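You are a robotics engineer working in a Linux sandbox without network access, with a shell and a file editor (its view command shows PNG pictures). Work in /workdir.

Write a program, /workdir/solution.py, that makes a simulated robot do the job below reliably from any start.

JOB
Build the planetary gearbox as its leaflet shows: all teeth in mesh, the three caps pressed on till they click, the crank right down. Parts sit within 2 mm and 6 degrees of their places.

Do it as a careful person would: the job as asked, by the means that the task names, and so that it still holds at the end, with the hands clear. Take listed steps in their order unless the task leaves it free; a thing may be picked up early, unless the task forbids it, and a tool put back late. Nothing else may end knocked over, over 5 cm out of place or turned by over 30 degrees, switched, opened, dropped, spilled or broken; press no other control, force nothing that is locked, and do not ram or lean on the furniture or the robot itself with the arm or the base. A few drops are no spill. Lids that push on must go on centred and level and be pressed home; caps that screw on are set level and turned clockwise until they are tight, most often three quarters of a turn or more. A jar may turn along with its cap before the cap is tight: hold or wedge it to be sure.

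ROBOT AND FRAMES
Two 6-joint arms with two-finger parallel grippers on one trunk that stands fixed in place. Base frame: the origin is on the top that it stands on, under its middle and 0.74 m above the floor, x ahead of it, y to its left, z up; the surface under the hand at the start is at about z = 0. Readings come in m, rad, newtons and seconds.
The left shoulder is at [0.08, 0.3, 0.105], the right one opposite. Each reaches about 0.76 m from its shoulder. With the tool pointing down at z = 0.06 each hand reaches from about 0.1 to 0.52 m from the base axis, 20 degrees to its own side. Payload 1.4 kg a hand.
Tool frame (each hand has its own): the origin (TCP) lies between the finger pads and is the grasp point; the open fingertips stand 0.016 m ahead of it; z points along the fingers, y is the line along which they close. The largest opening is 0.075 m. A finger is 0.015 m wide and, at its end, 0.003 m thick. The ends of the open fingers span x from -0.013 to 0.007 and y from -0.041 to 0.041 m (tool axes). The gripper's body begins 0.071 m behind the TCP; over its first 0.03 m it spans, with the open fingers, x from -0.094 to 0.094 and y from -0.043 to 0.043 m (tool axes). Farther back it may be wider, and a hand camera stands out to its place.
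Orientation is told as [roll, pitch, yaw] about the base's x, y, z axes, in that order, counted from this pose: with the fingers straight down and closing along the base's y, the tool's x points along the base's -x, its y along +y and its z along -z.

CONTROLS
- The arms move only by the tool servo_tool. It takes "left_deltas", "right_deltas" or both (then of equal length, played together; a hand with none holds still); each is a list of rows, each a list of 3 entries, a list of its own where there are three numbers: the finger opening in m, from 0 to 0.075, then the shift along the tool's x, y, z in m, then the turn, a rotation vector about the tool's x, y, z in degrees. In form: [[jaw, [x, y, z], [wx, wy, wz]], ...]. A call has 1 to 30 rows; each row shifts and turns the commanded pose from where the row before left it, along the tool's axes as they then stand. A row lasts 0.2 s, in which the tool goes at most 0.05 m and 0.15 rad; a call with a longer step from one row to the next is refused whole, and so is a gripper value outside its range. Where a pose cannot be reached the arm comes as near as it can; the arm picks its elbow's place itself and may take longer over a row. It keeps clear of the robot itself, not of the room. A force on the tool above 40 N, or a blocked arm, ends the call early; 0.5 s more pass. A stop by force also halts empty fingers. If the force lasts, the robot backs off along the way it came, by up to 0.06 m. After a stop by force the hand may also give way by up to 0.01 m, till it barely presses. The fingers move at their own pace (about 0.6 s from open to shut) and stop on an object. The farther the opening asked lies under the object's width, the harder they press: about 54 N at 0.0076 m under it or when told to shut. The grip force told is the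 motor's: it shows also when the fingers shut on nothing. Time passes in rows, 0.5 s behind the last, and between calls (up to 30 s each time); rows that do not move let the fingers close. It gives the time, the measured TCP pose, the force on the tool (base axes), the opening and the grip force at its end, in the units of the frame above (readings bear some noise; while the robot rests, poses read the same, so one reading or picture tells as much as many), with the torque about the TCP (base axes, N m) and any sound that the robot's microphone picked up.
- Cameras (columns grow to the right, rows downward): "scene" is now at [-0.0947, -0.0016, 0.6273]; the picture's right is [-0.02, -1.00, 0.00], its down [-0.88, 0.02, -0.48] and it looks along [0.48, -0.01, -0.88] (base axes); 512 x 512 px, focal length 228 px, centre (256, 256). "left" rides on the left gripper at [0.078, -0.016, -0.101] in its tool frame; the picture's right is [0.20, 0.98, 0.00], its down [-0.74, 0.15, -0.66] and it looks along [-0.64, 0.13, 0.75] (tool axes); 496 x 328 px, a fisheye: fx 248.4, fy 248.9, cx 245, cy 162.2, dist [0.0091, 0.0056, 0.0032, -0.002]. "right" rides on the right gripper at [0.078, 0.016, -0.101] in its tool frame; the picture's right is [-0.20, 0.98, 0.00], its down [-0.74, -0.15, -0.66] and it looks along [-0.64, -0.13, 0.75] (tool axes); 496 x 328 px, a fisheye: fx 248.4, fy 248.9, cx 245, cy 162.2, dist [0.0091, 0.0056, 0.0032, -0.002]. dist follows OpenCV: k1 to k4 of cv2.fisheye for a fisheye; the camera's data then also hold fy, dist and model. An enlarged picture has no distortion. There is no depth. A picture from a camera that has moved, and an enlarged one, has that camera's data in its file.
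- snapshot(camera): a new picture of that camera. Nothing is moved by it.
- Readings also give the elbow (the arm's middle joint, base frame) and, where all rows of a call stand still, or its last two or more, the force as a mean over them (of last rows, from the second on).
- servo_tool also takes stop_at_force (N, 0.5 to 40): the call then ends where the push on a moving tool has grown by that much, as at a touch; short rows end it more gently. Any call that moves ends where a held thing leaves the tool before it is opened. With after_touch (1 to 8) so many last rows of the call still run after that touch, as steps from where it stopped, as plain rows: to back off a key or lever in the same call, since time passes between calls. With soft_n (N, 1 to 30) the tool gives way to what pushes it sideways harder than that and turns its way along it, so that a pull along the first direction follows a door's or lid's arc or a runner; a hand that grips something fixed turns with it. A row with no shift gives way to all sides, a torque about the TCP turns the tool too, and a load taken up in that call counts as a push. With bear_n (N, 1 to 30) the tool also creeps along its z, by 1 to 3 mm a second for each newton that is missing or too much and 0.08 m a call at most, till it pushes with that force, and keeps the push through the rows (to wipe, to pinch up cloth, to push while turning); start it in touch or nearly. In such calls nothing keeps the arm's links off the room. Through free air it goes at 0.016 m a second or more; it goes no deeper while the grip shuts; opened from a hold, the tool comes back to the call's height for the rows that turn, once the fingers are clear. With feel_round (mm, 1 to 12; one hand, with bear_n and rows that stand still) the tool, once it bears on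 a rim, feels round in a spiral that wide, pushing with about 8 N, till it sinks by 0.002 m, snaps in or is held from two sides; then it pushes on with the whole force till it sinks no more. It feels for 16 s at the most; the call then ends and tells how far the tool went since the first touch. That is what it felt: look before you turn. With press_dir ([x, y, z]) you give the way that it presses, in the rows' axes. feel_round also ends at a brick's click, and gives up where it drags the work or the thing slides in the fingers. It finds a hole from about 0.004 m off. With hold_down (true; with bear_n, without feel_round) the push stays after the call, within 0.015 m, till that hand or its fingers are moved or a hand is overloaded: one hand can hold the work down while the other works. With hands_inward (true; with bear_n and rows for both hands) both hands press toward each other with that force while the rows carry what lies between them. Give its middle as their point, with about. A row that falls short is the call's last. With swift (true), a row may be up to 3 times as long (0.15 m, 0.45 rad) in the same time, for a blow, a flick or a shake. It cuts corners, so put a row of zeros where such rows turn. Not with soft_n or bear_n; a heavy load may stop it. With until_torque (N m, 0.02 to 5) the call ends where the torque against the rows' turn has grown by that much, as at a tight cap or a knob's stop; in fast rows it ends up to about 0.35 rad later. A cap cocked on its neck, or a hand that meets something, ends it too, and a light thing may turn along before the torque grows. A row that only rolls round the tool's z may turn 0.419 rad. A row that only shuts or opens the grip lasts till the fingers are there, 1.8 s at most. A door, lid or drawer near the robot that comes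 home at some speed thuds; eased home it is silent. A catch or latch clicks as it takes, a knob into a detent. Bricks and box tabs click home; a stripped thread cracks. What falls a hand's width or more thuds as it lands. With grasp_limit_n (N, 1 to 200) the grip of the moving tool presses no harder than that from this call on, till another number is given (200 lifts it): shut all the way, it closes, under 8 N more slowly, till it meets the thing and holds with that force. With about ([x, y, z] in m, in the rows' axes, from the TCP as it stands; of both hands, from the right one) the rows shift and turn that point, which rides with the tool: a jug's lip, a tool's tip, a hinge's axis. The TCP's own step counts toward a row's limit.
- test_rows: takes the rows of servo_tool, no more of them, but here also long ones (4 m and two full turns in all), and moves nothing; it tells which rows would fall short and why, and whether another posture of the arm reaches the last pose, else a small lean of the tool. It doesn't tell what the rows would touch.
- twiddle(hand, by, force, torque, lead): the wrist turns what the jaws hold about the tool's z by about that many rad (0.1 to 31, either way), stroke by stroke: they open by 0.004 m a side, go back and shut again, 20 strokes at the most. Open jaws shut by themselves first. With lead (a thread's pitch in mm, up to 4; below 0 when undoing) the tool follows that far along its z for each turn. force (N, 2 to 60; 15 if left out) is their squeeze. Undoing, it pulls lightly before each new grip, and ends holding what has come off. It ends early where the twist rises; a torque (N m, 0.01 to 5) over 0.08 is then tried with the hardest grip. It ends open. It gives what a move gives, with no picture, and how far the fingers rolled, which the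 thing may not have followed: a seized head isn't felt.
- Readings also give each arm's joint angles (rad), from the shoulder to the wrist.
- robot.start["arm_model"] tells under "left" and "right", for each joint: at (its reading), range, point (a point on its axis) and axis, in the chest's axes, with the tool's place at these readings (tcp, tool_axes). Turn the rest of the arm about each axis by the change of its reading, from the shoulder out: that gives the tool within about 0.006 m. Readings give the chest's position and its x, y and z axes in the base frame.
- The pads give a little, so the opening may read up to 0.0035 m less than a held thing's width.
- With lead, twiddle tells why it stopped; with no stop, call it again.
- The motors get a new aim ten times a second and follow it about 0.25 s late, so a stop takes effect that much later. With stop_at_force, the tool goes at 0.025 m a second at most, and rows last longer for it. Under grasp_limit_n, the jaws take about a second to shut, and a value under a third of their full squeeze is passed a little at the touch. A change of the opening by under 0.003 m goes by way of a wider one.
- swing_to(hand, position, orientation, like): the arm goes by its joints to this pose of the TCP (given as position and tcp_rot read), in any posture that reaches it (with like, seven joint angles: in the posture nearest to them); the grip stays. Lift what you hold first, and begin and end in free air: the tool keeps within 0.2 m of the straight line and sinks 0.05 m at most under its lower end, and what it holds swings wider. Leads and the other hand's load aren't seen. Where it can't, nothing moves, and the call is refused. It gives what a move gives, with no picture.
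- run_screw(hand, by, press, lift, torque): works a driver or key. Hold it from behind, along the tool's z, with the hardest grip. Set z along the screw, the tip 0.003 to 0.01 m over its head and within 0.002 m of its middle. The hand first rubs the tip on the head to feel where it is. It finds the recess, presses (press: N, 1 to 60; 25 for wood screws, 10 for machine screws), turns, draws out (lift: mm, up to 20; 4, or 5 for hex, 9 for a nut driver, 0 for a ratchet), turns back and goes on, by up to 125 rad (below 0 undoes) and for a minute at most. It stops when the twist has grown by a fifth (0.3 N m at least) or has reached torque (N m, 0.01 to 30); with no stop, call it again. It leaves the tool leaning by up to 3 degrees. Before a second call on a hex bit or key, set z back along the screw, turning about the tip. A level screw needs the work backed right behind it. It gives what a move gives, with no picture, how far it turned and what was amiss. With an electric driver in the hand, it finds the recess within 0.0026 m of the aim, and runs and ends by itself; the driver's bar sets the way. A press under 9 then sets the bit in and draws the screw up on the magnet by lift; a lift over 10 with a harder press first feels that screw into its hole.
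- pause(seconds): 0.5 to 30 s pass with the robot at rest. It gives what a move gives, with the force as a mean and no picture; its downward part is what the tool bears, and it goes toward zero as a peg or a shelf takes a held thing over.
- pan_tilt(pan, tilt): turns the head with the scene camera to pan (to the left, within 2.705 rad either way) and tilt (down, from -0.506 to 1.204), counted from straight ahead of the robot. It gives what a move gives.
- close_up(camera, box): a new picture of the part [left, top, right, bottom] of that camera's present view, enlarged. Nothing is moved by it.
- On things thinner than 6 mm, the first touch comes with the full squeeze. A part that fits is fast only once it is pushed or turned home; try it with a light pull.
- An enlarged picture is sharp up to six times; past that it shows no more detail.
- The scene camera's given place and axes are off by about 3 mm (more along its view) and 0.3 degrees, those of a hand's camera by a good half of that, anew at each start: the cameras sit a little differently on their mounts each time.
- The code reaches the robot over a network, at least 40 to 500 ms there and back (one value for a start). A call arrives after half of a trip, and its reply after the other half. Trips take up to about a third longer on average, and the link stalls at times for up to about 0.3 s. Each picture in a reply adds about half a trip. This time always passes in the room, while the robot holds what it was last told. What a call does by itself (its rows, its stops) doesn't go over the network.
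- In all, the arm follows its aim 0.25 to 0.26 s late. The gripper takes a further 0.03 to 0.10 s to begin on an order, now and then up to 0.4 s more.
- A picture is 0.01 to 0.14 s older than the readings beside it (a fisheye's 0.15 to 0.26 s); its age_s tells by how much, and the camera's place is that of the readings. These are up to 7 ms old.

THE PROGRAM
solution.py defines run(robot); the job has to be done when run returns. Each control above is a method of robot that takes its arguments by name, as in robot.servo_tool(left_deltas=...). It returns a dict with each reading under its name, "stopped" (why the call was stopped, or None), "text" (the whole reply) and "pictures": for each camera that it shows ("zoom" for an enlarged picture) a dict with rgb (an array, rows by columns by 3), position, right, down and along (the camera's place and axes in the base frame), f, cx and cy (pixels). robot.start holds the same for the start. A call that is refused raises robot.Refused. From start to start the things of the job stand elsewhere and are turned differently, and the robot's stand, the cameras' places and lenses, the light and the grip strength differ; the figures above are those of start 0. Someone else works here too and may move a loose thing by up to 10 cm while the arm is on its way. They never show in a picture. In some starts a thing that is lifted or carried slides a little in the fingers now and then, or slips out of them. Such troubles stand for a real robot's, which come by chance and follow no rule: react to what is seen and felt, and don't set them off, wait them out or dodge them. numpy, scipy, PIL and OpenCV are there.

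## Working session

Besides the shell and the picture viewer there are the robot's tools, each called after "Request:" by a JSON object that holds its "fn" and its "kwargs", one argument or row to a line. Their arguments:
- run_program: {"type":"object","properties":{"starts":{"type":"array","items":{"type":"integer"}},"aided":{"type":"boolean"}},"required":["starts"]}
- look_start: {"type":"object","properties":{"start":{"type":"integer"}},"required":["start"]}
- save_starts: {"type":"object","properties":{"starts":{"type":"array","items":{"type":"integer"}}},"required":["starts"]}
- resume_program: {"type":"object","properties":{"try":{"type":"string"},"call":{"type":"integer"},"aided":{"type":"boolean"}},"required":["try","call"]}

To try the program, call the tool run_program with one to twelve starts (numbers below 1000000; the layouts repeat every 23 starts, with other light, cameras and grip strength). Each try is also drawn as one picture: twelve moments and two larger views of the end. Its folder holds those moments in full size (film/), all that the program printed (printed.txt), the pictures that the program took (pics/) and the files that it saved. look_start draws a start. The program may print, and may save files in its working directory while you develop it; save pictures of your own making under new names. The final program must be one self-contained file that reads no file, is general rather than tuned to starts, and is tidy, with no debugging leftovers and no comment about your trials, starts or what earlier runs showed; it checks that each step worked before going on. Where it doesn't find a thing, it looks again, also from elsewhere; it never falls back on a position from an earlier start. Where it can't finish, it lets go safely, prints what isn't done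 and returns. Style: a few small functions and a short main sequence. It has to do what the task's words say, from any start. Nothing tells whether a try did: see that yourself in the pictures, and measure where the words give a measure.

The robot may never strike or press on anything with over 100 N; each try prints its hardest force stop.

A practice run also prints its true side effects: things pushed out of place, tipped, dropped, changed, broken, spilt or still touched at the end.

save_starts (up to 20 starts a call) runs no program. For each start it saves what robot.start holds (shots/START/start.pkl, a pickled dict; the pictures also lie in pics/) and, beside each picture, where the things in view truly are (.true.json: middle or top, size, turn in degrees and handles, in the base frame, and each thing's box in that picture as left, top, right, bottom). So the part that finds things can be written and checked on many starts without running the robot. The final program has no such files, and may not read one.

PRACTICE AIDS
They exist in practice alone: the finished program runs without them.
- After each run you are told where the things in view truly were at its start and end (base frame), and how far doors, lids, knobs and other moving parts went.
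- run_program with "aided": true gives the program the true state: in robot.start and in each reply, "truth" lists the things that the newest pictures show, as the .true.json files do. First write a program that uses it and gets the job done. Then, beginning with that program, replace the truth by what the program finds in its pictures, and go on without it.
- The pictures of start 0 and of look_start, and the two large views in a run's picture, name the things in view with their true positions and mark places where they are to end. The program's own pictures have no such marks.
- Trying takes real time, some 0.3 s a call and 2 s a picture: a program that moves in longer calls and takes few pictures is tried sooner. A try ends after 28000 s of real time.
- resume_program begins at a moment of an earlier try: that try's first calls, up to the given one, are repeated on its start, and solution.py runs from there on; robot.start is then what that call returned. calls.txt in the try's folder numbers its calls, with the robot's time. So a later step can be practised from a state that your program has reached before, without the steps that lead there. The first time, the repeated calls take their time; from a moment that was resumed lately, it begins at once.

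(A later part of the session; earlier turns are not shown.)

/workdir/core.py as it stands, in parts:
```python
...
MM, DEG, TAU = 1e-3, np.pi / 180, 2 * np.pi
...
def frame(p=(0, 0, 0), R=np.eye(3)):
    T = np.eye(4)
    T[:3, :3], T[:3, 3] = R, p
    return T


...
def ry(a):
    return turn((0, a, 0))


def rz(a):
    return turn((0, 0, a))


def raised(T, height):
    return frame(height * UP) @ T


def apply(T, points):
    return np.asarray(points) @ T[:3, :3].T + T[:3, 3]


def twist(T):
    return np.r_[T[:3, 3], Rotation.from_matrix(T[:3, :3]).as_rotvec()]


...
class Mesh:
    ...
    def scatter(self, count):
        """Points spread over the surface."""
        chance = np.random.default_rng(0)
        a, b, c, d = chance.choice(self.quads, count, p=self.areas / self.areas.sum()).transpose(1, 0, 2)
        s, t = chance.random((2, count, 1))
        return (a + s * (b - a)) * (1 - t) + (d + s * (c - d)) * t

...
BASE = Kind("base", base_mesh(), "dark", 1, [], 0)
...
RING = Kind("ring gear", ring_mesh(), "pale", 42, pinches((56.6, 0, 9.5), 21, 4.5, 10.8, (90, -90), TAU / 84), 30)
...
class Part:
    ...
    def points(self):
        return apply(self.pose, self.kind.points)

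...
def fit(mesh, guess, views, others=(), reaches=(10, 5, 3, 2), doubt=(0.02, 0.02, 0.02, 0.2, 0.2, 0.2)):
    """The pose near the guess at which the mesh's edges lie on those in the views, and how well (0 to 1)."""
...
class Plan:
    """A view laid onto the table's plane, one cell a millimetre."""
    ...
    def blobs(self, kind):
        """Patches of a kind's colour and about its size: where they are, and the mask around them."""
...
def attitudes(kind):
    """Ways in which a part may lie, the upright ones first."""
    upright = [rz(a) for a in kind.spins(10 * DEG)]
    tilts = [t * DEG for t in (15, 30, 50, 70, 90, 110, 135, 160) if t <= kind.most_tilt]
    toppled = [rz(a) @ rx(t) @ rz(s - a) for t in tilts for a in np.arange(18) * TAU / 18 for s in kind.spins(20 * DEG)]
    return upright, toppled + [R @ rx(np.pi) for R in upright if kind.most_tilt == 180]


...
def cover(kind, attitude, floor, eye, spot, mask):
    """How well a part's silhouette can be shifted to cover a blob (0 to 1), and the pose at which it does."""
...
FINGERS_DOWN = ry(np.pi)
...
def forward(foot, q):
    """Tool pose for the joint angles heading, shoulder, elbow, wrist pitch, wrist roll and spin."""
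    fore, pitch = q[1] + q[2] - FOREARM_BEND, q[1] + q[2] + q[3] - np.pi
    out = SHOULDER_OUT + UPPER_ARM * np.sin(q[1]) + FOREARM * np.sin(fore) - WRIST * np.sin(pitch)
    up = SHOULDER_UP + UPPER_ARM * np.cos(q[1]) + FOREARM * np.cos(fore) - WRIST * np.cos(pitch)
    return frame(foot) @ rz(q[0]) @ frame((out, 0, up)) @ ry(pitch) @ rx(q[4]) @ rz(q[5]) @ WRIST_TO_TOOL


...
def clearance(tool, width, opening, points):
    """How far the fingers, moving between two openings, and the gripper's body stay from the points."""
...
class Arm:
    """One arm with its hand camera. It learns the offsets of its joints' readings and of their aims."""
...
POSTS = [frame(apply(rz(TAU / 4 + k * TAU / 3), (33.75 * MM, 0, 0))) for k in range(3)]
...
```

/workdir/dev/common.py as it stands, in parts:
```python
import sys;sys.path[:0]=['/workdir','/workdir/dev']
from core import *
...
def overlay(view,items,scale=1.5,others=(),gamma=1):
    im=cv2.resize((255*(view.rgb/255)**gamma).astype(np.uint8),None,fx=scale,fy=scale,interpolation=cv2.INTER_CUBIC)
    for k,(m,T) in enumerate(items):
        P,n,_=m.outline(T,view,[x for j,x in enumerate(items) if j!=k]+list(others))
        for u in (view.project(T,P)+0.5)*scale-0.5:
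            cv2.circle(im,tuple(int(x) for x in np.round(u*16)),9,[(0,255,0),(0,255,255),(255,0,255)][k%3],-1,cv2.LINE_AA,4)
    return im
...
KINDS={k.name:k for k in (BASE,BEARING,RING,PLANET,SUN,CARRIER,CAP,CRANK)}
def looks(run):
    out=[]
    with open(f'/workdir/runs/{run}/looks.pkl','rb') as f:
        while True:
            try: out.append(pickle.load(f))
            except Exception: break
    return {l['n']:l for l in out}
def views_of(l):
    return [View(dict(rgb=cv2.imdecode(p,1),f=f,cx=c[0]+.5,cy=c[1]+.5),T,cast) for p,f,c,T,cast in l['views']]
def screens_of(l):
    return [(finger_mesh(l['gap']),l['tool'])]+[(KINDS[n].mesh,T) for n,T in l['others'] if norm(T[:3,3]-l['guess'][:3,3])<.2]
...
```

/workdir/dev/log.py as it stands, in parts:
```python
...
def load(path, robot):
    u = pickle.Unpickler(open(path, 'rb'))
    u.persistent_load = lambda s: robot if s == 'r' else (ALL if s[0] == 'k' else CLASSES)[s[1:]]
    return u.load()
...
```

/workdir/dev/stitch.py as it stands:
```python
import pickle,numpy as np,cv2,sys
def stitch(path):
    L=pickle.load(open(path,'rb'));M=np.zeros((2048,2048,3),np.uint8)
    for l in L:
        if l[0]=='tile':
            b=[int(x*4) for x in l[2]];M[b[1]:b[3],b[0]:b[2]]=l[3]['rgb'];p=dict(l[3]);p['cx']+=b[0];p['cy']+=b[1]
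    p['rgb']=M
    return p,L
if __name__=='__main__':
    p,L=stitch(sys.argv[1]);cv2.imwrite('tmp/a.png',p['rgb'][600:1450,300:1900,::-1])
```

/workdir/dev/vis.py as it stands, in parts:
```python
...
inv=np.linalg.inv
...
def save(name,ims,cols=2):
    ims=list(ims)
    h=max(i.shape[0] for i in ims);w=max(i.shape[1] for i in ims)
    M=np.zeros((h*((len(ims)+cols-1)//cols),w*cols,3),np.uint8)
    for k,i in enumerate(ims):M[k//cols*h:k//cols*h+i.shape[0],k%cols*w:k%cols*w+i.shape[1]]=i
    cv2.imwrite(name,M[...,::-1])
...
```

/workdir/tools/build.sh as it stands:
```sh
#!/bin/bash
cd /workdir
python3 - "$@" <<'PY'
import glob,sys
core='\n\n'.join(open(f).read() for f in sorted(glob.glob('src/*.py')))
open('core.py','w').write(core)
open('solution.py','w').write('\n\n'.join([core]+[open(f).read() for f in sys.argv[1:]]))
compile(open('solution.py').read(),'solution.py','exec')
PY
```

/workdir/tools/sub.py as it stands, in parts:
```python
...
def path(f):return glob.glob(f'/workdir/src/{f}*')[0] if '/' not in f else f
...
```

```bash
cd /workdir; for d in runs/014*; do echo == $d; cat $d/dev.txt | cut -c1-170 | head -70; done
```

```text
== runs/014_start1
fingers True
fingers True
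0 bearing call 2 t0 cpu0
  survey call 14 ['base 164 26 t0', 'bear 242 -189 t0', 'plan 136 204 t0', 'plan 249 327 t0', 'plan 307 147 t0', 'sun  155 -187 t0', 'carr 367 -181 t0', 'cap 414 -42 t0',
   find #1 bearing ['241.6 -187.1 17.7 t2 s0.76']
  take right 236.1 -190.1 17.9 tilt 0 lean 0 off -0.0 1.3 -0.8 1.7 0.1 0.0 bias 0.8 -1.5 -3.3 2.9 -0.9 -0.6
   reach #2 [0.6 -1.0 -9.4 | 0.3 -1.6 -1.5] F -0.8 -1.4 -0.6 g33.6 s 0.74 0.00
   reach #3 [-0.1 0.3 0.0 | 0.0 0.1 0.1] F 0.1 -0.1 -0.9 g33.6 s 0.73 0.00
   aim #8 [2.2 -2.0 12.4 | -0.5 -0.1 -1.6] F -0.2 0.0 1.2 g20.4 s 0.66 0.72
   aim #10 [0.4 1.0 4.2 | -0.2 0.2 -1.0] F -0.6 0.2 0.5 g20.4 s 0.64 0.70
   aim #12 [1.3 1.3 4.2 | -0.2 -0.0 -2.3] F -0.5 -1.7 -0.5 g20.4 s 0.64 0.71
   aim #14 [1.2 0.6 4.3 | -0.4 0.0 -1.6] F -0.8 -0.4 -0.4 g20.4 s 0.65 0.71
   dip #16 [-0.3 -0.4 -1.3 | -1.2 1.2 -0.6] F -0.9 -2.1 2.1 g20.4 s 0.71 0.68
   dip #18 [-0.3 -0.4 -1.4 | -1.3 1.4 -0.0] F -0.3 -0.8 4.4 g20.4 s 0.70 0.68
   aim #20 [-0.4 -0.4 -1.1 | -1.4 1.5 -1.4] F 0.8 1.2 0.0 g20.4 s 0.71 0.66
   aim #22 [-0.9 -0.6 3.7 | -0.3 0.0 -0.6] F 1.7 3.4 0.5 g20.4 s 0.64 0.73
   aim #24 [0.4 0.8 3.4 | 0.1 -0.4 -0.0] F -0.3 -0.4 -0.4 g20.4 s 0.64 0.72
   aim #26 [1.5 1.1 2.7 | 0.1 -0.7 -0.3] F 0.3 0.0 -0.3 g20.4 s 0.65 0.71
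   aim #28 [0.4 0.8 2.4 | -0.0 -0.5 -0.2] F 0.4 0.2 0.1 g20.4 s 0.64 0.70
   aim #30 [0.1 1.3 1.9 | 0.1 -0.4 -0.3] F -0.5 0.1 -0.5 g20.4 s 0.65 0.72
   aim #32 [-0.5 -0.4 -1.3 | -0.4 -0.5 -0.3] F 0.2 1.1 0.2 g20.4 s 0.70 0.69
   dip #36 [-1.2 -0.3 0.6 | -0.3 0.2 0.2] F 0.3 -1.6 1.9 g20.4 s 0.69 0.73
   dip #38 [-1.3 -0.3 0.6 | -0.6 0.7 -1.1] F -0.3 -1.7 4.6 g20.4 s 0.69 0.74
   aim #40 [-1.2 0.1 0.5 | -0.5 0.5 -0.2] F 0.7 0.9 -0.1 g20.4 s 0.65 0.72
   aim #42 [-0.1 0.6 2.4 | -0.3 0.1 0.7] F 0.6 0.4 -1.0 g20.4 s 0.65 0.72
   aim #44 [-1.6 -1.1 0.9 | -0.6 0.3 -0.2] F 0.0 -0.2 -0.5 g20.4 s 0.65 0.74
   aim #46 [-0.1 0.1 0.1 | -0.5 0.2 -0.9] F 0.4 -0.8 -0.4 g20.4 s 0.69 0.69
   aim #48 [-0.4 -0.5 2.7 | -0.0 -0.1 0.7] F 0.3 1.7 -0.3 g20.4 s 0.65 0.73
   aim #50 [-0.6 -0.6 1.4 | -0.1 0.0 1.2] F 0.3 -0.2 0.4 g20.4 s 0.67 0.73
   aim #52 [1.1 -1.9 0.5 | -0.5 -0.6 0.7] F 0.0 0.9 1.3 g20.4 s 0.66 0.73
   dip #56 [1.5 0.8 0.5 | 0.2 -0.6 1.2] F -0.2 -1.2 3.7 g20.4 s 0.64 0.71
   dip #58 [1.3 0.8 0.7 | 0.1 -0.3 0.7] F -0.2 -1.7 5.6 g20.4 s 0.65 0.69
   aim #60 [0.9 0.6 0.8 | 0.1 -0.5 0.4] F 0.4 1.9 -0.8 g20.4 s 0.65 0.67
   aim #62 [-0.8 -0.6 -0.0 | -0.1 -0.5 -0.4] F 0.3 1.0 -0.9 g20.4 s 0.68 0.69
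   aim #64 [0.6 0.3 4.2 | 0.0 -0.5 0.8] F -0.8 -1.0 -1.0 g20.4 s 0.65 0.72
   aim #66 [-0.7 -0.2 3.9 | -0.2 -0.2 1.0] F -0.5 -0.1 0.1 g20.4 s 0.65 0.72
   aim #68 [0.9 1.1 3.5 | 0.1 -0.7 1.1] F 0.6 1.0 -0.5 g20.4 s 0.64 0.72
   aim #70 [-0.4 2.6 2.1 | -0.1 -0.7 1.7] F 0.5 0.6 -1.0 g20.4 s 0.65 0.70
   aim #72 [-3.6 -1.4 1.0 | -1.0 -0.7 1.4] F 0.4 1.0 0.6 g20.4 s 0.68 0.72
   dip #76 [-1.0 1.3 0.7 | -0.4 0.0 0.1] F 0.1 -1.5 2.9 g20.4 s 0.66 0.72
   dip #78 [-1.0 1.3 0.7 | -0.5 0.2 0.9] F -0.1 -0.8 5.1 g20.4 s 0.66 0.73
   aim #80 [-0.1 1.7 2.6 | -0.2 -0.2 0.1] F 0.2 0.9 -0.4 g20.4 s 0.65 0.61
   aim #82 [0.5 0.9 2.9 | -0.5 -0.3 -0.0] F 0.0 0.4 -0.8 g20.4 s 0.65 0.72
   aim #84 [0.9 1.1 2.7 | -0.6 -0.6 -0.6] F 0.4 1.2 0.2 g20.4 s 0.65 0.70
   aim #86 [-0.1 0.4 2.4 | -0.7 -0.3 -0.7] F 0.2 0.7 0.8 g20.4 s 0.65 0.73
   aim #88 [-0.7 0.9 2.5 | -0.9 -0.3 1.1] F 0.1 -0.1 -0.5 g20.4 s 0.66 0.72
   aim #90 [0.3 1.5 1.9 | -0.9 -0.8 1.1] F 0.2 0.8 -0.2 g20.4 s 0.65 0.70
   aim #92 [-0.7 2.4 2.5 | -1.1 -0.8 1.3] F 0.4 0.3 -0.6 g20.4 s 0.66 0.72
   dip #96 [-0.6 -0.2 -1.0 | -2.1 -0.7 1.5] F 1.4 -0.4 0.6 g20.4 s 0.69 0.68
   dip #98 [-0.6 -0.2 -1.1 | -2.1 -0.7 1.5] F -0.5 -1.7 3.0 g20.4 s 0.70 0.70
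   aim #100 [1.0 0.6 -3.2 | -2.7 -3.2 1.7] F 0.0 0.2 -0.3 g20.4 s 0.53 0.69
   aim #102 [0.6 1.6 5.8 | -0.1 -0.6 -1.6] F -0.6 -1.8 -0.3 g20.4 s 0.51 0.72
   aim #104 [1.8 2.4 6.3 | 0.2 -1.5 -3.3] F 0.2 -1.5 -0.3 g20.4 s 0.51 0.70
   aim #106 [-0.8 -0.4 8.1 | -0.0 2.6 -2.4] F -0.8 -2.1 0.1 g20.4 s 0.67 0.76
   aim #108 [-2.4 0.0 2.7 | -0.4 0.8 -0.0] F 0.9 2.7 -0.7 g20.4 s 0.66 0.71
   aim #110 [0.3 0.5 2.2 | -0.3 -0.0 -0.4] F -0.4 0.0 -0.3 g20.4 s 0.65 0.75
   dip #112 [0.4 -0.3 0.3 | -0.5 0.3 -0.2] F -1.0 -0.6 2.5 g20.2 s 0.65 0.74
   dip #114 [-0.3 -0.6 -1.4 | -0.7 0.7 0.3] F -0.6 -0.2 2.4 g20.2 s 0.70 0.70
   aim #116 [-0.1 -1.1 -0.9 | -0.7 0.7 0.2] F 0.0 0.1 -0.9 g20.2 s 0.71 0.68
   aim #118 [-0.0 0.2 3.9 | 0.0 0.1 -0.7] F 0.0 2.8 -0.5 g20.2 s 0.65 0.71
   aim #120 [2.6 1.9 3.6 | 0.4 -0.6 -1.0] F 1.1 0.6 0.3 g20.2 s 0.65 0.70
   aim #122 [1.6 1.4 3.3 | 0.3 -0.4 -1.4] F 0.4 2.4 0.2 g20.2 s 0.64 0.70
   aim #124 [0.5 -0.5 3.4 | -0.1 -0.3 -1.4] F -0.2 0.5 -0.2 g20.2 s 0.65 0.74
   aim #126 [2.4 0.4 3.0 | 0.3 -0.7 -0.6] F 0.7 1.1 0.5 g20.2 s 0.64 0.72
   aim #128 [-1.1 -0.9 1.5 | 0.2 -0.0 -0.4] F 0.1 1.7 -0.5 g20.2 s 0.65 0.71
   dip #132 [0.2 0.6 -2.9 | 2.7 -0.3 2.2] F -0.6 -0.9 -0.2 g20.2 s 0.56 0.68
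   sits #134 [-0.6 -0.1 0.1 | 0.1 -0.0 2.2] F 0.1 0.4 -1.4 g74.8 s 0.71 0.76
1 ring gear call 368 t522 cpu25
  survey call 380 ['base 162 26 t0', 'plan 136 204 t0', 'plan 250 327 t0', 'plan 307 147 t0', 'sun  155 -187 t0', 'carr 367 -181 t0', 'cap 417 -42 t0', 'cap 462 -14 t0', 
  survey call 391 ['base 162 26 t0', 'plan 136 204 t0', 'plan 250 327 t0', 'plan 307 147 t0', 'sun  155 -187 t0', 'carr 367 -181 t0', 'cap 417 -42 t0', 'cap 445 167 t0', 
== runs/014_start2
fingers True
fingers True
0 bearing call 2 t0 cpu0
  survey call 15 ['base 262 -275 t0', 'bear 228 -427 t0', 'ring 386 -21 t0', 'plan 239 -29 t0', 'plan 128 -4 t0', 'plan 187 -134 t0', 'sun  283 -570 t0', 'carr 348 -462 t
   find #1 bearing ['221.6 -429.7 18.4 t4 s0.75']
  take right 224.2 -421.5 18.4 tilt 0 lean 0 off -1.2 0.6 -0.4 0.8 3.0 0.7 bias -0.6 0.6 -3.9 2.4 0.0 0.8
   reach #2 [1.0 0.7 -10.4 | 0.2 -1.4 0.2] F -0.3 -0.1 0.7 g33.6 s 0.73 0.00
   reach #3 [-0.1 0.2 0.8 | 0.2 0.3 -0.4] F 1.4 -0.6 -0.4 g33.6 s 0.75 0.00
   aim #8 [1.2 0.4 11.8 | 0.3 -0.1 -0.9] F 0.1 0.4 1.1 g20.7 s 0.69 0.70
   aim #10 [-0.4 0.6 3.4 | -0.2 0.1 0.6] F 0.0 -0.2 0.7 g20.7 s 0.68 0.70
   aim #12 [1.2 0.9 3.3 | -0.3 -0.2 1.9] F -1.5 0.9 0.2 g20.7 s 0.68 0.70
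   aim #14 [0.4 -0.0 3.3 | -0.3 0.1 1.8] F 0.4 -0.1 0.0 g20.7 s 0.69 0.70
   aim #16 [1.2 0.4 4.0 | -0.1 -0.1 3.5] F 0.1 -0.2 0.4 g20.7 s 0.69 0.70
   aim #18 [1.1 -0.1 4.2 | -0.1 -0.0 3.1] F 1.1 0.2 0.8 g20.7 s 0.69 0.68
   aim #20 [1.7 0.9 4.6 | 0.2 -0.2 3.6] F 0.4 -0.3 -0.5 g20.6 s 0.71 0.69
   dip #24 [-3.5 -0.3 0.6 | 0.2 2.9 4.1] F -1.3 -0.3 5.3 g20.6 s 0.70 0.69
   dip #26 [-4.2 -0.6 0.4 | -0.3 4.2 4.1] F -1.1 -1.5 9.0 g20.6 s 0.71 0.70
   aim #28 [-2.2 0.2 4.0 | 0.1 3.0 3.8] F 0.7 0.7 -0.6 g20.6 s 0.70 0.71
   aim #30 [-0.1 -0.4 5.0 | 0.2 -0.3 -0.2] F 0.5 -1.0 -0.8 g20.6 s 0.69 0.71
   aim #32 [2.4 -0.2 4.4 | 0.4 -0.6 -0.8] F -0.9 0.1 -0.4 g20.6 s 0.70 0.70
   aim #34 [1.0 0.3 4.5 | 0.6 -0.3 -0.6] F 0.2 0.1 0.2 g20.6 s 0.70 0.71
   aim #36 [2.3 -0.4 4.8 | 0.9 -0.3 -0.9] F -0.5 0.6 0.0 g20.6 s 0.71 0.70
   aim #38 [3.2 -1.7 4.9 | 1.3 -0.1 -1.6] F -0.3 -0.2 0.8 g20.6 s 0.70 0.69
   aim #40 [-0.6 -1.5 3.1 | 0.0 0.3 0.3] F -0.7 -0.1 -0.1 g20.6 s 0.70 0.71
   dip #44 [-0.4 0.0 -1.1 | 0.1 1.4 0.2] F -1.8 -1.1 2.9 g20.6 s 0.74 0.68
   dip #46 [-0.5 0.1 -0.8 | -0.1 2.5 -0.3] F -2.7 -0.8 7.3 g20.7 s 0.75 0.69
   aim #48 [0.1 0.5 1.1 | 0.1 2.0 -0.7] F -0.6 -0.7 -0.8 g20.6 s 0.69 0.73
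   aim #50 [-0.6 -1.0 4.5 | 0.0 -0.0 -0.3] F -0.1 0.7 -0.9 g20.6 s 0.69 0.70
   aim #52 [3.0 -1.4 3.9 | 0.4 -0.6 -1.0] F 0.6 -1.1 -0.1 g20.6 s 0.71 0.69
   aim #54 [2.0 1.0 4.4 | 1.1 -0.2 -1.3] F 0.5 0.9 -1.0 g20.6 s 0.70 0.71
   dip #56 [-0.3 0.0 -1.1 | 0.6 1.7 -1.3] F -1.5 1.0 5.3 g20.6 s 0.74 0.67
   dip #58 [-0.3 -0.0 -0.9 | 0.2 2.7 -0.8] F -1.6 -1.0 9.5 g20.6 s 0.75 0.67
   aim #60 [0.2 -0.1 2.1 | 0.5 1.9 -1.1] F 0.4 -0.3 0.0 g20.6 s 0.69 0.73
   aim #62 [0.9 0.0 4.6 | 0.0 -0.3 -0.2] F 0.3 0.0 0.6 g20.6 s 0.69 0.70
   aim #64 [-0.2 -0.2 3.3 | 0.1 -0.3 -0.5] F 0.5 -0.4 0.4 g20.6 s 0.69 0.72
   aim #66 [1.2 0.7 2.0 | 0.1 -0.5 -0.1] F 0.2 -0.7 -0.1 g20.6 s 0.71 0.72
   aim #68 [0.7 1.8 1.6 | 0.6 -0.5 0.7] F 0.5 0.7 0.5 g20.6 s 0.71 0.72
   aim #70 [-1.1 -0.4 0.5 | -0.0 -0.3 0.1] F 1.3 0.8 0.0 g20.6 s 0.71 0.72
   aim #72 [-1.3 0.6 2.5 | 0.1 0.3 0.2] F -1.3 -0.1 0.2 g20.6 s 0.70 0.74
   dip #76 [0.5 0.8 0.6 | -0.2 0.2 -0.2] F -2.1 -1.5 7.1 g20.6 s 0.70 0.70
   dip #78 [-0.4 0.2 -1.0 | -0.8 2.0 -1.4] F -2.8 -1.0 8.5 g20.6 s 0.74 0.69
   aim #80 [1.3 1.0 2.1 | -0.5 1.0 -1.3] F 0.9 1.0 0.0 g20.6 s 0.70 0.73
   aim #82 [1.2 1.1 2.0 | -0.6 1.0 -1.4] F -0.3 -0.4 -0.3 g20.6 s 0.70 0.73
   aim #84 [1.1 1.4 1.8 | -0.7 1.0 -2.0] F 0.8 -0.4 -0.2 g20.6 s 0.70 0.72
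   aim #86 [0.1 1.0 1.3 | -0.9 1.1 -1.8] F 1.2 -0.7 -0.6 g20.6 s 0.68 0.71
   aim #88 [-1.1 1.5 0.9 | -1.5 0.9 -1.1] F 0.9 -0.2 0.0 g20.6 s 0.70 0.72
   aim #90 [0.3 -0.1 3.9 | -0.1 -0.0 0.1] F -0.2 0.7 -0.9 g20.6 s 0.70 0.69
   aim #92 [1.6 0.7 4.2 | 0.2 -0.3 0.3] F -0.2 -0.3 -0.3 g20.6 s 0.70 0.71
   dip #96 [-0.5 0.1 -0.3 | -0.2 1.4 1.7] F -1.4 0.6 3.5 g20.6 s 0.75 0.68
   dip #98 [-0.5 0.1 -0.9 | -0.7 2.4 0.3] F -3.2 -1.4 8.5 g20.6 s 0.75 0.68
   aim #100 [0.5 1.6 2.9 | -0.4 1.2 -0.7] F 0.7 0.6 0.2 g20.6 s 0.69 0.71
   aim #102 [1.1 1.0 2.6 | -0.7 0.9 -1.1] F -0.1 -1.1 0.7 g20.6 s 0.70 0.71
   aim #104 [0.2 3.0 2.5 | -0.7 0.9 -0.0] F 0.0 1.0 -0.3 g20.6 s 0.70 0.71
   aim #106 [0.6 2.9 2.0 | -1.3 0.5 0.1] F 0.5 -1.1 -0.8 g20.6 s 0.71 0.70
   aim #108 [0.3 0.4 1.0 | -2.2 0.3 -0.4] F 1.1 1.6 0.6 g20.6 s 0.70 0.71
   aim #110 [1.1 -0.3 3.9 | -0.1 -0.1 0.1] F 1.8 1.8 0.2 g20.6 s 0.71 0.70
   aim #112 [1.4 0.4 3.6 | 0.2 -0.0 -0.3] F 0.2 0.4 1.3 g20.6 s 0.70 0.71
   dip #116 [-0.8 0.3 0.0 | -0.5 1.9 0.2] F -2.1 -0.3 5.0 g20.6 s 0.74 0.70
   dip #118 [-1.0 0.2 0.0 | -0.8 2.9 0.4] F -2.7 -1.7 10.5 g20.6 s 0.72 0.71
   aim #120 [1.0 0.2 3.5 | -0.5 1.8 -0.8] F 2.5 -0.7 0.6 g20.6 s 0.70 0.72
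   aim #122 [-0.6 -0.2 4.1 | -0.0 -0.1 0.2] F 1.1 -0.9 -0.3 g20.6 s 0.70 0.72
   aim #124 [0.4 0.1 4.4 | 0.0 -0.8 -0.3] F -0.1 -0.6 -0.3 g20.6 s 0.70 0.71
   aim #126 [1.5 0.4 3.8 | 0.1 -0.9 0.1] F 0.6 0.2 0.5 g20.6 s 0.71 0.70
   aim #128 [1.2 2.9 3.6 | 0.3 -1.1 0.3] F 0.2 -0.4 0.3 g20.6 s 0.71 0.72
   aim #130 [0.0 -1.2 1.9 | -0.7 -0.7 0.4] F 0.1 -0.3 -0.3 g20.6 s 0.70 0.70
   aim #132 [-2.8 0.5 1.9 | -0.4 -0.5 0.6] F 0.1 0.3 0.3 g20.6 s 0.70 0.71
   dip #136 [-0.4 0.2 -1.4 | -0.9 -0.5 0.6] F -0.5 -0.2 4.4 g20.6 s 0.75 0.69
   dip #138 [-0.5 0.2 -1.3 | -0.9 0.2 0.4] F -1.8 -0.8 7.5 g20.6 s 0.75 0.67
TROUBLE the bearing does not go in #140 call 390 thread
== runs/014_start6
fingers True
fingers True
0 bearing call 2 t0 cpu0
  survey call 15 ['base 306 -229 t0', 'bear 234 -431 t0', 'ring 388 -35 t0', 'plan 104 -94 t0', 'plan 216 -60 t0', 'plan 172 -215 t0', 'sun  158 -489 t0', 'carr 356 -455 
   find #1 bearing ['225.1 -424.1 17.9 t3 s0.69']
  take right 230.3 -418.9 18.1 tilt 0 lean 0 off -1.1 -0.2 0.1 -0.2 2.7 0.7 bias -0.2 1.0 -2.3 -0.2 0.6 -0.6
   reach #2 [2.5 0.5 -9.7 | 0.3 -1.8 0.3] F 0.1 -0.3 0.4 g33.9 s 0.73 0.00
   reach #3 [0.2 0.7 0.6 | 0.2 0.2 1.0] F -0.3 0.0 -0.5 g33.9 s 0.72 0.00
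   reach #4 [-0.3 -0.3 -0.6 | 0.1 -0.1 0.1] F -0.6 -1.1 1.1 g33.9 s 0.72 0.00
   aim #9 [-0.5 -0.5 11.6 | -0.3 0.1 -0.8] F 0.1 0.1 -0.2 g20.3 s 0.73 0.68
   aim #11 [0.4 -0.1 3.0 | 0.0 0.2 -0.4] F 0.4 0.1 0.5 g20.3 s 0.72 0.67
   aim #13 [0.8 -0.3 2.9 | -0.0 0.1 -0.4] F 0.8 1.0 -0.1 g20.3 s 0.72 0.67
   dip #15 [-0.4 0.2 -1.9 | 0.4 1.2 -2.7] F -1.2 -0.3 3.1 g20.3 s 0.78 0.64
   sits #17 [-0.2 0.0 -0.0 | -0.1 0.0 -1.8] F 2.0 0.2 -1.0 g74.9 s 0.71 0.68
1 ring gear call 52 t68 cpu12
   find #18 ring gear []
   find #19 ring gear []
TROUBLE the ring gear is gone #19 call 56 spot<go_to
== runs/014_start9
fingers True
fingers True
0 bearing call 2 t0 cpu0
  survey call 16 ['base 143 -126 t0', 'bear 163 -267 t0', 'ring 327 90 t0', 'plan 208 129 t0', 'plan 187 51 t0', 'plan 19 97 t0', 'sun  238 -427 t0', 'carr 278 -315 t0', 
TROUBLE the right arm stopped: out of reach #0 call 18 play<follow<sweep<travel<approach<go_to
```

```bash
cd /workdir && cat >> dev/common.py <<'E'
def moves(run):
    out=[]
    with open(f'/workdir/runs/{run}/moves.pkl','rb') as f:
        while True:
            try: out.append(pickle.load(f))
            except Exception: break
    return out
def ints(v):return ' '.join('%4d'%round(x) for x in v)
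E
cat > tmp/t.py <<'E'
import sys;sys.path.insert(0,'dev')
from common import *
M=[m for m in moves('014_start2') if m[2]=='right']
for a,b in zip(M,M[1:]):
    if 38<b[0]<100:print(b[0],'aim-q0',ints((b[3]-a[4]-a[5])*1e3),' dq',ints((b[4]-a[4])*1e3),' aim-q',ints((b[3]-b[4])*1e3))
print(b[5]*1e3,b[4])
print(moves('014_start9')[-1][3:5],moves('014_start9')[-1][6]['text'][:600])
E
python3 tmp/t.py
```

```text
39 aim-q0    0    0    0    0  -12    0  dq    0    0    0    0    0   -2  aim-q    0   -3   -5    4  -11    3
40 aim-q0    0    0    0    0  -13    0  dq   -2    0    0   -1    1    2  aim-q    2   -3   -5    5  -13   -1
41 aim-q0    0    0    0   -5  -15    0  dq    0    0    0    1   -3    0  aim-q    0   -3   -5   -2  -11    1
44 aim-q0    0    0    0    0   -8    0  dq    0    1    0    0    3    3  aim-q    0   -4   -5    4  -10   -2
45 aim-q0    0    0    0    0  -12    0  dq   -2   -1    0    0    2    0  aim-q    2   -2   -5    4  -14    1
46 aim-q0    0    0    0    0  -16    0  dq    0    1    0    0    0    0  aim-q    0   -4   -5    4  -16    1
47 aim-q0    0    0    0    0  -18    0  dq   -1    0    0    0    0    0  aim-q    1   -3   -5    4  -18    1
48 aim-q0    0    0    0    0  -20    0  dq    0    0   -2    2    0    2  aim-q    0   -3   -3    2  -20   -1
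49 aim-q0    0    0    0   -7  -22   -5  dq    1    0    0    4   -5   -2  aim-q   -1   -3   -5   -7  -17   -2
52 aim-q0    0    0    0   -9    0    0  dq    2   -3    0    0    2    2  aim-q   -2    0   -5   -5   -1   -1
53 aim-q0    0    0    0  -11    0    0  dq   -2    0    0   -2    1    2  aim-q    2   -3   -5   -5    0   -1
54 aim-q0    0    0    0  -10    4    0  dq   -1    0    0    3    0    1  aim-q    1   -3   -5   -9    5    0
55 aim-q0    0    0    0  -15    3    0  dq    1    0    0    0   -5    0  aim-q   -1   -3   -5  -11    9    1
56 aim-q0    0    0    0  -16    9    0  dq    2    0    0    0    0   -1  aim-q   -2   -3   -5  -12   10    2
57 aim-q0    0    0    0  -18   10    0  dq   -3    0    0   -5    7    3  aim-q    3   -3   -5   -9    4   -2
60 aim-q0    0    0    0   -7    0    0  dq   -4    0    0    2    2    5  aim-q    4   -3   -5   -5   -1   -4
61 aim-q0    0    0    0  -11    5   -5  dq    0    0    0   -2    2   -3  aim-q    0   -3   -5   -5    3   -1
62 aim-q0    0    0    0  -10    2    0  dq    4    0    0    0    1    0  aim-q   -4   -3   -5   -6    1    1
63 aim-q0    0    0    0  -11   -1    0  dq    1    0    0    2   -1    0  aim-q   -1   -3   -5   -9    1    1
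64 aim-q0    0    0    0  -14   -1    0  dq    0    0    0    2   -4   -2  aim-q    0   -3   -5  -12    4    3
65 aim-q0    0    0    0  -18    0    0  dq    0   -2    0   -2    0    0  aim-q    0   -1   -5  -12    1    1
68 aim-q0    0    0    0   -9    9    0  dq   -3    0    0   -2    7    2  aim-q    3   -3   -5   -3    3   -1
69 aim-q0    0    0    0   -8    1    0  dq   -2    0    0   -2   -2    3  aim-q    2   -3   -5   -2    3   -2
70 aim-q0    0    0    0    0    2   -5  dq    2    0    0    2    2   -5  aim-q   -2   -3   -5    2    1    1
71 aim-q0    0    0    0   -8   -1    0  dq   -2    0    0   -2   -2    0  aim-q    2   -3   -5   -2    2    1
72 aim-q0    0    0    0    0    1    0  dq    0   -2    0    0    0    2  aim-q    0   -1   -5    4    1   -1
73 aim-q0    0    0    0    0    0    0  dq    4    0    0    0   -1    2  aim-q   -4   -3   -5    4    2   -1
76 aim-q0    0    0    0   -6    0    0  dq   -6    0    0    0    1    1  aim-q    6   -3   -5   -2    0    0
77 aim-q0    0    0    0   -6   -7    0  dq    0   -1    0   -1    0   -1  aim-q    0   -2   -5   -1   -7    2
78 aim-q0    0    0    0    0   -8    0  dq    0    0    0    1    0    3  aim-q    0   -3   -5    3   -7   -2
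79 aim-q0    0    0    0   -6   -8    0  dq   -5    0    0    4    4    2  aim-q    5   -3   -5   -6  -11   -1
80 aim-q0    0    0    0  -12  -14   -5  dq    0    1    0    0   -2   -2  aim-q    0   -4   -5   -8  -11   -2
81 aim-q0    0    0    0  -13  -13    0  dq   -2    0    0   -2    2    4  aim-q    2   -3   -5   -7  -14   -3
84 aim-q0    0   62    0    0    0    0  dq    0   42   -7   16   12    1  aim-q    0   16    2  -12  -11    0
87 aim-q0    0   57    0    0    0    0  dq   -1   23  -16   17    4    0  aim-q    1   31   11  -13   -3    1
90 aim-q0    0  -30    0    0    0    0  dq   -2  -23   -1    2    0    0  aim-q    2  -10   -4    2    1    1
93 aim-q0   12  -66   47  -35  -27  -81  dq    9  -64   43  -31  -20  -80  aim-q    3   -5   -1    0   -6    0
96 aim-q0    0    2   -1  -15    7    1  dq    0   -2    0   -7   -1    2  aim-q   -1    0   -6   -4    9    0
97 aim-q0    0    0    0   -9    9    0  dq    3    0    0   -2    3   -4  aim-q   -4   -2   -6   -3    7    6
98 aim-q0    0    0    0   -7    0    0  dq   -5    0    0    0    0    4  aim-q    4   -2   -6   -3    0   -2
99 aim-q0    0    0    0   -8    0    0  dq   -5    0    0   -4    0    5  aim-q    4   -2   -6    0    0   -3
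[-1.47 -2.94 -7.16  7.07  0.84  1.33] [-0.04 -0.14  2.33  0.95 -0.05 -1.22]
(array([-0.08, -0.63,  2.36,  1.42, -0.  , -1.16]), array([-0.06, -0.59,  2.33,  1.39, -0.  , -1.19])) time: 38.2
left_position: [0.2683, 0.5654, 0.1465]
left_tcp_rot: [0.005, -0.045, 0.895]
left_wrist_force: [-0.7, -0.5, 0.2]
left_torque: [0.01, -0.04, -0.02]
left_finger_gap: 0.0749
left_finger_force: 0.2
left_joint angles: [-0.902, 0.393, 0.0, 1.26, 1.442, 1.576, -0.007]
left_elbow: [0.1351, 0.395, 0.349]
right_position: [0.1727, -0.2653, 0.1011]
right_tcp_rot: [0.009, -0.003, -1.248]
right_wrist_force: [1.1, -0.7, 0.4]
right_torque: [-0.04, -0.01, -0.03]
right_finger_gap: 0.0749
right_finger_force: 0.0
right_joint angles: [-0.056, -0.59, 0.0, 2.334, 1.389, 1.571, 1.194]
right_elbow: [-0.067,
```

```bash
cd /workdir && cat > tools/show.py <<'E'
import sys;sys.path.insert(0,'/workdir/dev')
from common import *
# show.py cols scale run:n,n,... ...
ims=[]
for a in sys.argv[3:]:
    run,ns=a.split(':');L=looks(run)
    for n in ns.split(','):
        raw=n.endswith('r');l=L[int(n.rstrip('r'))];V=views_of(l)
        if l['kind'].startswith('find'):items,S=[(KINDS[l['kind'][5:]].mesh,T) for T in l['found']],[]
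        else:
            S=screens_of(l);items=[(KINDS[l['kind']].mesh,l['guess'] if l['pose'] is None else l['pose']),S[0]];S=S[1:]
        im=overlay(V[0],[] if raw else items,float(sys.argv[2]),S,0.7);cv2.putText(im,'%s #%s'%(run,n),(4,14),0,.45,(255,255,0));ims.append(im)
save('/workdir/tmp/a.png',ims,int(sys.argv[1]))
E
python3 tools/show.py 3 1.1 014_start2:19,20,45 014_start1:15,16,17r
cat > tmp/t.py <<'E'
import sys;sys.path.insert(0,'dev')
from common import *
for run,n in(('014_start2',20),('014_start2',46),('014_start1',16),('014_start1',18),('014_start6',15)):
    L=looks(run);l=L[n];P=apply(l['pose'],BASE.mesh.scatter(100000));p=L[n-1]
    print(np.array(clearance(l['tool'],l['gap'],l['gap'],P[P[:,2]>.015]))*1e3,np.array(clearance(l['tool'],l['gap'],l['gap'],apply(l['pose'],BASE.points[BASE.points[:,2]>.015])))*1e3,'inhand',(inv(p['tool'])@p['pose'])[:3,3]*1e3,'posts',[ (inv(l['tool'])@l['pose']@raised(x,.045))[:3,3].round(3)*1e3 for x in POSTS])
M=[m for m in moves('014_start1') if m[2]=='right']
for a,b in zip(M,M[1:]):
    if 56<b[0]<100:print(b[0],'aim-q0',ints((b[3]-a[4]-a[5])*1e3),' dq',ints((b[4]-a[4])*1e3),' aim-q',ints((b[3]-b[4])*1e3))
print(moves('014_start9')[-1][6]['text'][700:])
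E
python3 tmp/t.py
```

```text
[ 0.33 59.43] [ 0.73 59.44] inhand [ 1.11  0.12 17.77] posts [array([ 10.,  31., -12.]), array([ 26., -25., -11.]), array([-31., -12., -11.])]
[-0.32 53.05] [ 0.42 53.1 ] inhand [ 1.13  0.11 17.75] posts [array([ 12.,  31., -18.]), array([ 24., -26., -15.]), array([-31.,  -8., -17.])]
[ 5.83 53.22] [ 5.93 54.15] inhand [ 0.93  0.12 18.3 ] posts [array([ 20., -29., -16.]), array([-32.,  -2., -18.]), array([ 17.,  30., -17.])]
[ 5.84 53.1 ] [ 5.93 54.2 ] inhand [ 0.88  0.11 18.38] posts [array([ 20., -29., -16.]), array([-32.,  -2., -18.]), array([ 17.,  30., -17.])]
[ 6.92 53.74] [ 7.08 53.77] inhand [ 1.23  0.   18.97] posts [array([-32.,  -0., -17.]), array([ 18.,  29., -16.]), array([ 19., -29., -16.])]
58 aim-q0    0   31    0    0    0    0  dq    2    6   -6    3    0    0  aim-q   -1   24    4   -1   -1    1
61 aim-q0    0  -21    0    0    0    0  dq    1   -2    0    2    0   -1  aim-q    0  -20   -2    0   -1    2
64 aim-q0    3  -53   40  -33   11   30  dq    0  -39   30  -25    3   21  aim-q    4  -16    8   -6    7   11
67 aim-q0    0   -1    0  -13    0    1  dq   -1    0    2   -7   -1    0  aim-q    2   -2   -4   -4    0    2
68 aim-q0    0    0    0   -5    0    0  dq    1    0    0    4   -2    0  aim-q    0   -2   -2   -8    1    2
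69 aim-q0    0    0    0  -11   -3    0  dq   -1    0    0   -2    3    1  aim-q    2   -2   -2   -8   -7    1
70 aim-q0    0    0    0  -10    0    0  dq    3    0    0   -3    0    0  aim-q   -2   -2   -2   -5   -1    2
73 aim-q0    0    0    0    0   -8    0  dq    0    0    0   -2   -3    0  aim-q    1   -2   -2    3   -6    2
74 aim-q0    0    0    0   -3    0    0  dq    0    0    2   -7    0    0  aim-q    1   -2   -4    5   -1    2
75 aim-q0    0    0    0    6    0    0  dq    0    0   -2    5    0    2  aim-q    1   -2    0    3   -1    0
76 aim-q0    0    0    0    2    0    0  dq    0    0    0    5    0   -2  aim-q    1   -2   -2   -1   -1    4
77 aim-q0    0    0    0   -3    0    0  dq    0    0    0    0    0    0  aim-q    1   -2   -2   -2   -1    2
78 aim-q0    0    0    0   -4    0    0  dq    0    0    2   -7    0    0  aim-q    1   -2   -4    5   -1    2
81 aim-q0    0    0    0    8    0    0  dq    0    0    1   -5    0    0  aim-q    1   -2   -3   15   -1    2
82 aim-q0    0    0    0   16    0    0  dq    0    0    0    7    0    0  aim-q    1   -2   -2   11   -1    2
83 aim-q0    0    0    0   10    0    0  dq    2    0    0   -2    0    0  aim-q   -1   -2   -2   13   -1    2
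84 aim-q0    0    0    0   13    0    0  dq    0    0    0    4    0    0  aim-q    1   -2   -2   10   -1    2
87 aim-q0    0    0    0    0   -8    0  dq    0    0    0   -2   -5    0  aim-q    1   -2   -2    3   -4    2
88 aim-q0    0    0    0    7   -2    0  dq    0    0    0   -2    1    0  aim-q    1   -2   -2   10   -4    2
89 aim-q0    0    0    0   10   -3    0  dq   -2    0    2    0    4    0  aim-q    3   -2   -4   12   -7    2
90 aim-q0    0    0    0   12   -7    0  dq    0    0    0    0   -5    0  aim-q    1   -2   -2   13   -3    2
91 aim-q0    0    0    0   13   -1    0  dq    0    0    0   -1    1    0  aim-q    1   -2   -2   15   -3    2
92 aim-q0    0    0    0   15   -2    0  dq   -2    0    0    3    6    0  aim-q    3   -2   -2   14   -8    2
95 aim-q0    0    0    0    6  -12    0  dq    2    0    5  -12   -7    0  aim-q   -1   -2   -7   19   -5    2
96 aim-q0    0    0    0   22   -4    0  dq    0    0    4    7    1    0  aim-q    1   -2   -6   16   -6    2
97 aim-q0    0    0    0   16    0    0  dq    2    0    1   -4    0    0  aim-q   -1   -2   -3   22   -1    2
98 aim-q0    0    0    0   23    0    0  dq    0    0    4   -1    0    0  aim-q    1   -2   -6   26   -1    2
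99 aim-q0    0    0    0   28    0    0  dq    0    2    0    0    0    0  aim-q    1   -4   -2   29   -1    2
uld meet the robot's body; short by 0.008 m and 0.0 rad)
right joints allow a turn about the tool's z of: [0.0, -3.142]
chest position: [0.0001, 0.0, 0.1051]
chest axes: [[1.0, 0.0, 0.0], [0.0, 1.0, 0.0], [0.0, 0.0, 1.0]]
head pan, tilt: [-0.326, 1.159]
```

View /workdir/tmp/a.png

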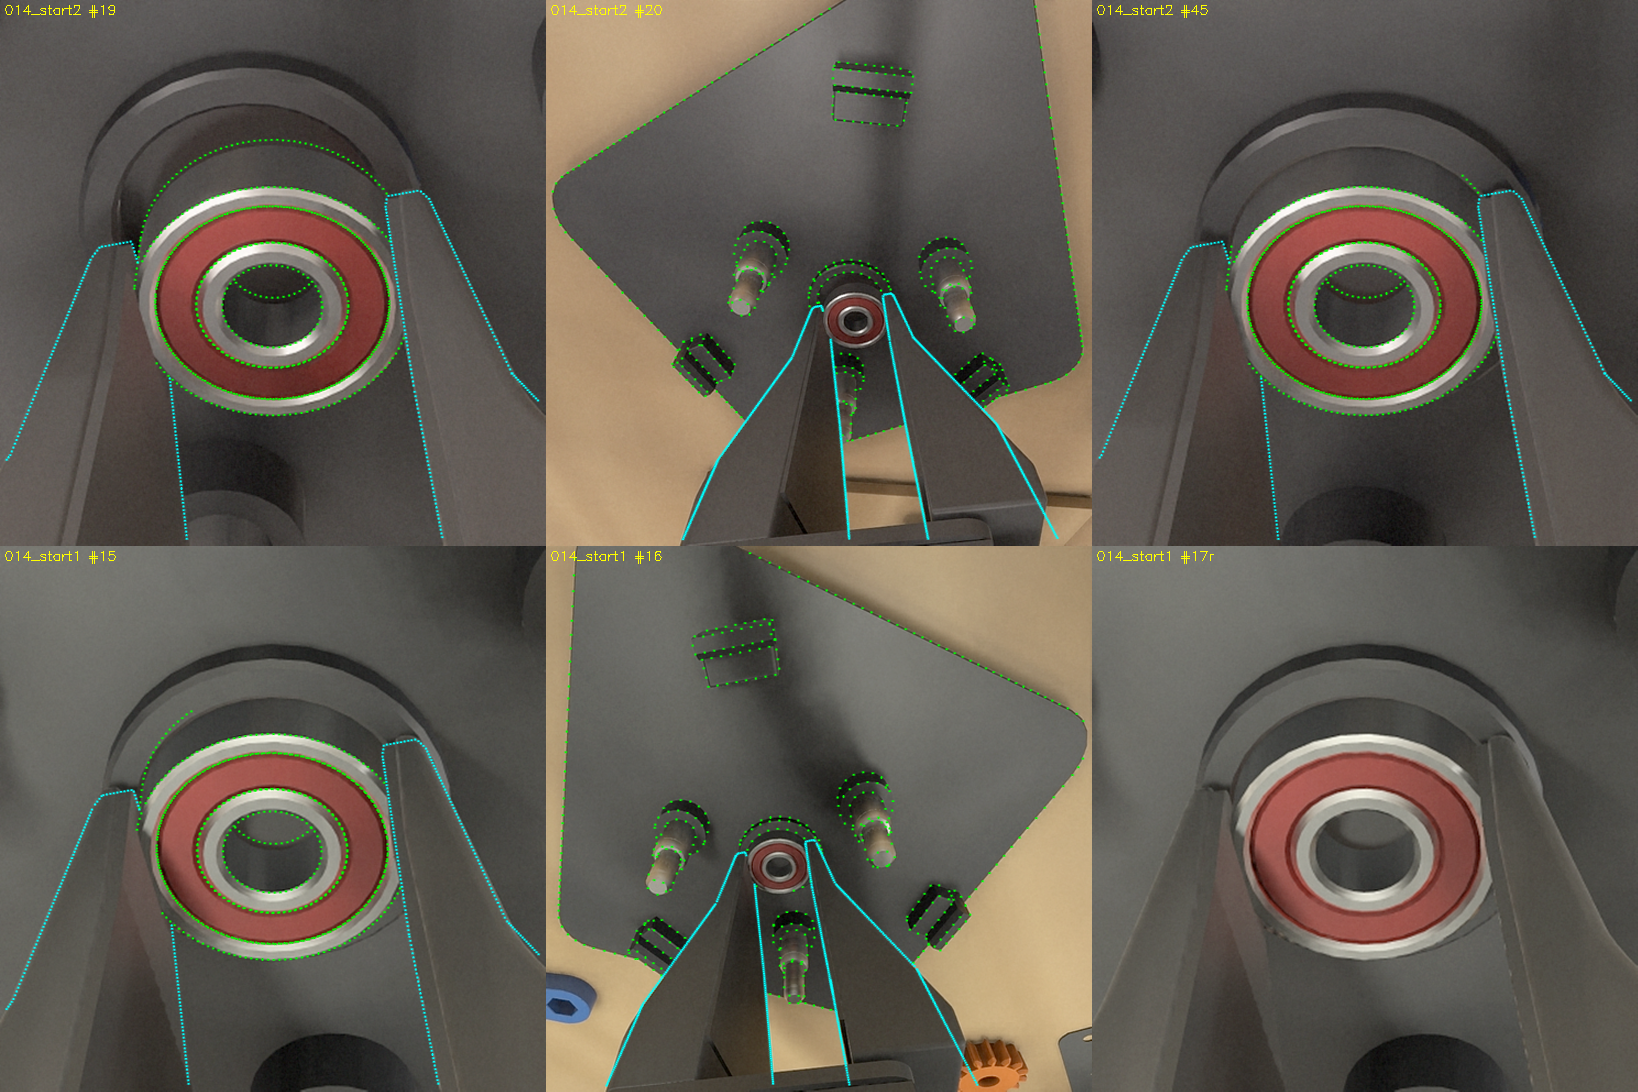

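```bash
cd /workdir && cat > tmp/t.py <<'E'
import sys;sys.path.insert(0,'dev')
from common import *
l=looks('014_start6')[18];v=views_of(l)[0];pl=Plan(v);eye=v.pose[:3,3];ims=[]
for b in pl.blobs(RING):
    up,_=attitudes(RING);c=[cover(RING,R,l['floor'],eye,*b) for R in up];print(b[0],l['floor'],[round(x[0],2) for x in c])
    F=[fit(RING.mesh,x[1],[v],doubt=(.01,.01,.01,.02,.02,.3)) for x in c];print([f.score for f in F])
    ims+=[overlay(v,[(RING.mesh,c[0][1])],1),cv2.resize(np.dstack([np.uint8(b[1]*255)]*3),(496,496))]
save('tmp/a.png',ims[:4],2)
E
python3 tmp/t.py
cat > dev/reach.py <<'E'
import re
def run(robot):
    arm=Arm(robot,'right');T0=forward(arm.foot,arm.q);out=open('dev.txt','w');shown=0
    for h in (0,0.8,1.45):
      for z in (0.025,0.1):
        for lean in (0,0.35):
          row=[]
          for spin in (-1.9,-1.57,-1.2,-.8,-.4,0,.4,.8,1.2,1.57,1.9):
            Ts=[T0]+[frame(arm.foot)@rz(h)@frame((r,0,z))@rz(spin)@ry(lean)@FINGERS_DOWN for r in np.arange(0.23,0.035,-0.01)]
            rows=[[0.04,s[:3].tolist(),(s[3:]/DEG).tolist()] for s in [twist(inv(a)@b) for a,b in zip(Ts,Ts[1:])]]
            r=robot.test_rows(right_deltas=rows)
            if shown<1:print({k:v for k,v in r.items() if k!='truth'});shown+=1
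            print(h,z,lean,spin,r['text'].replace('\n',' '),file=out,flush=True)
E
tools/build.sh dev/reach.py
```

```text
[0.52 0.15] -1.0408340855860843e-17 [0.22, 0.23, 0.23]
[np.float64(0.10381336013437098), np.float64(0.10757652571930798), np.float64(0.07306790600814553)]
[ 0.55 -0.06] -1.0408340855860843e-17 [0.33, 0.33, 0.33]
[np.float64(0.081696823514336), np.float64(0.0786749713726625), np.float64(0.0883867211365487)]
```

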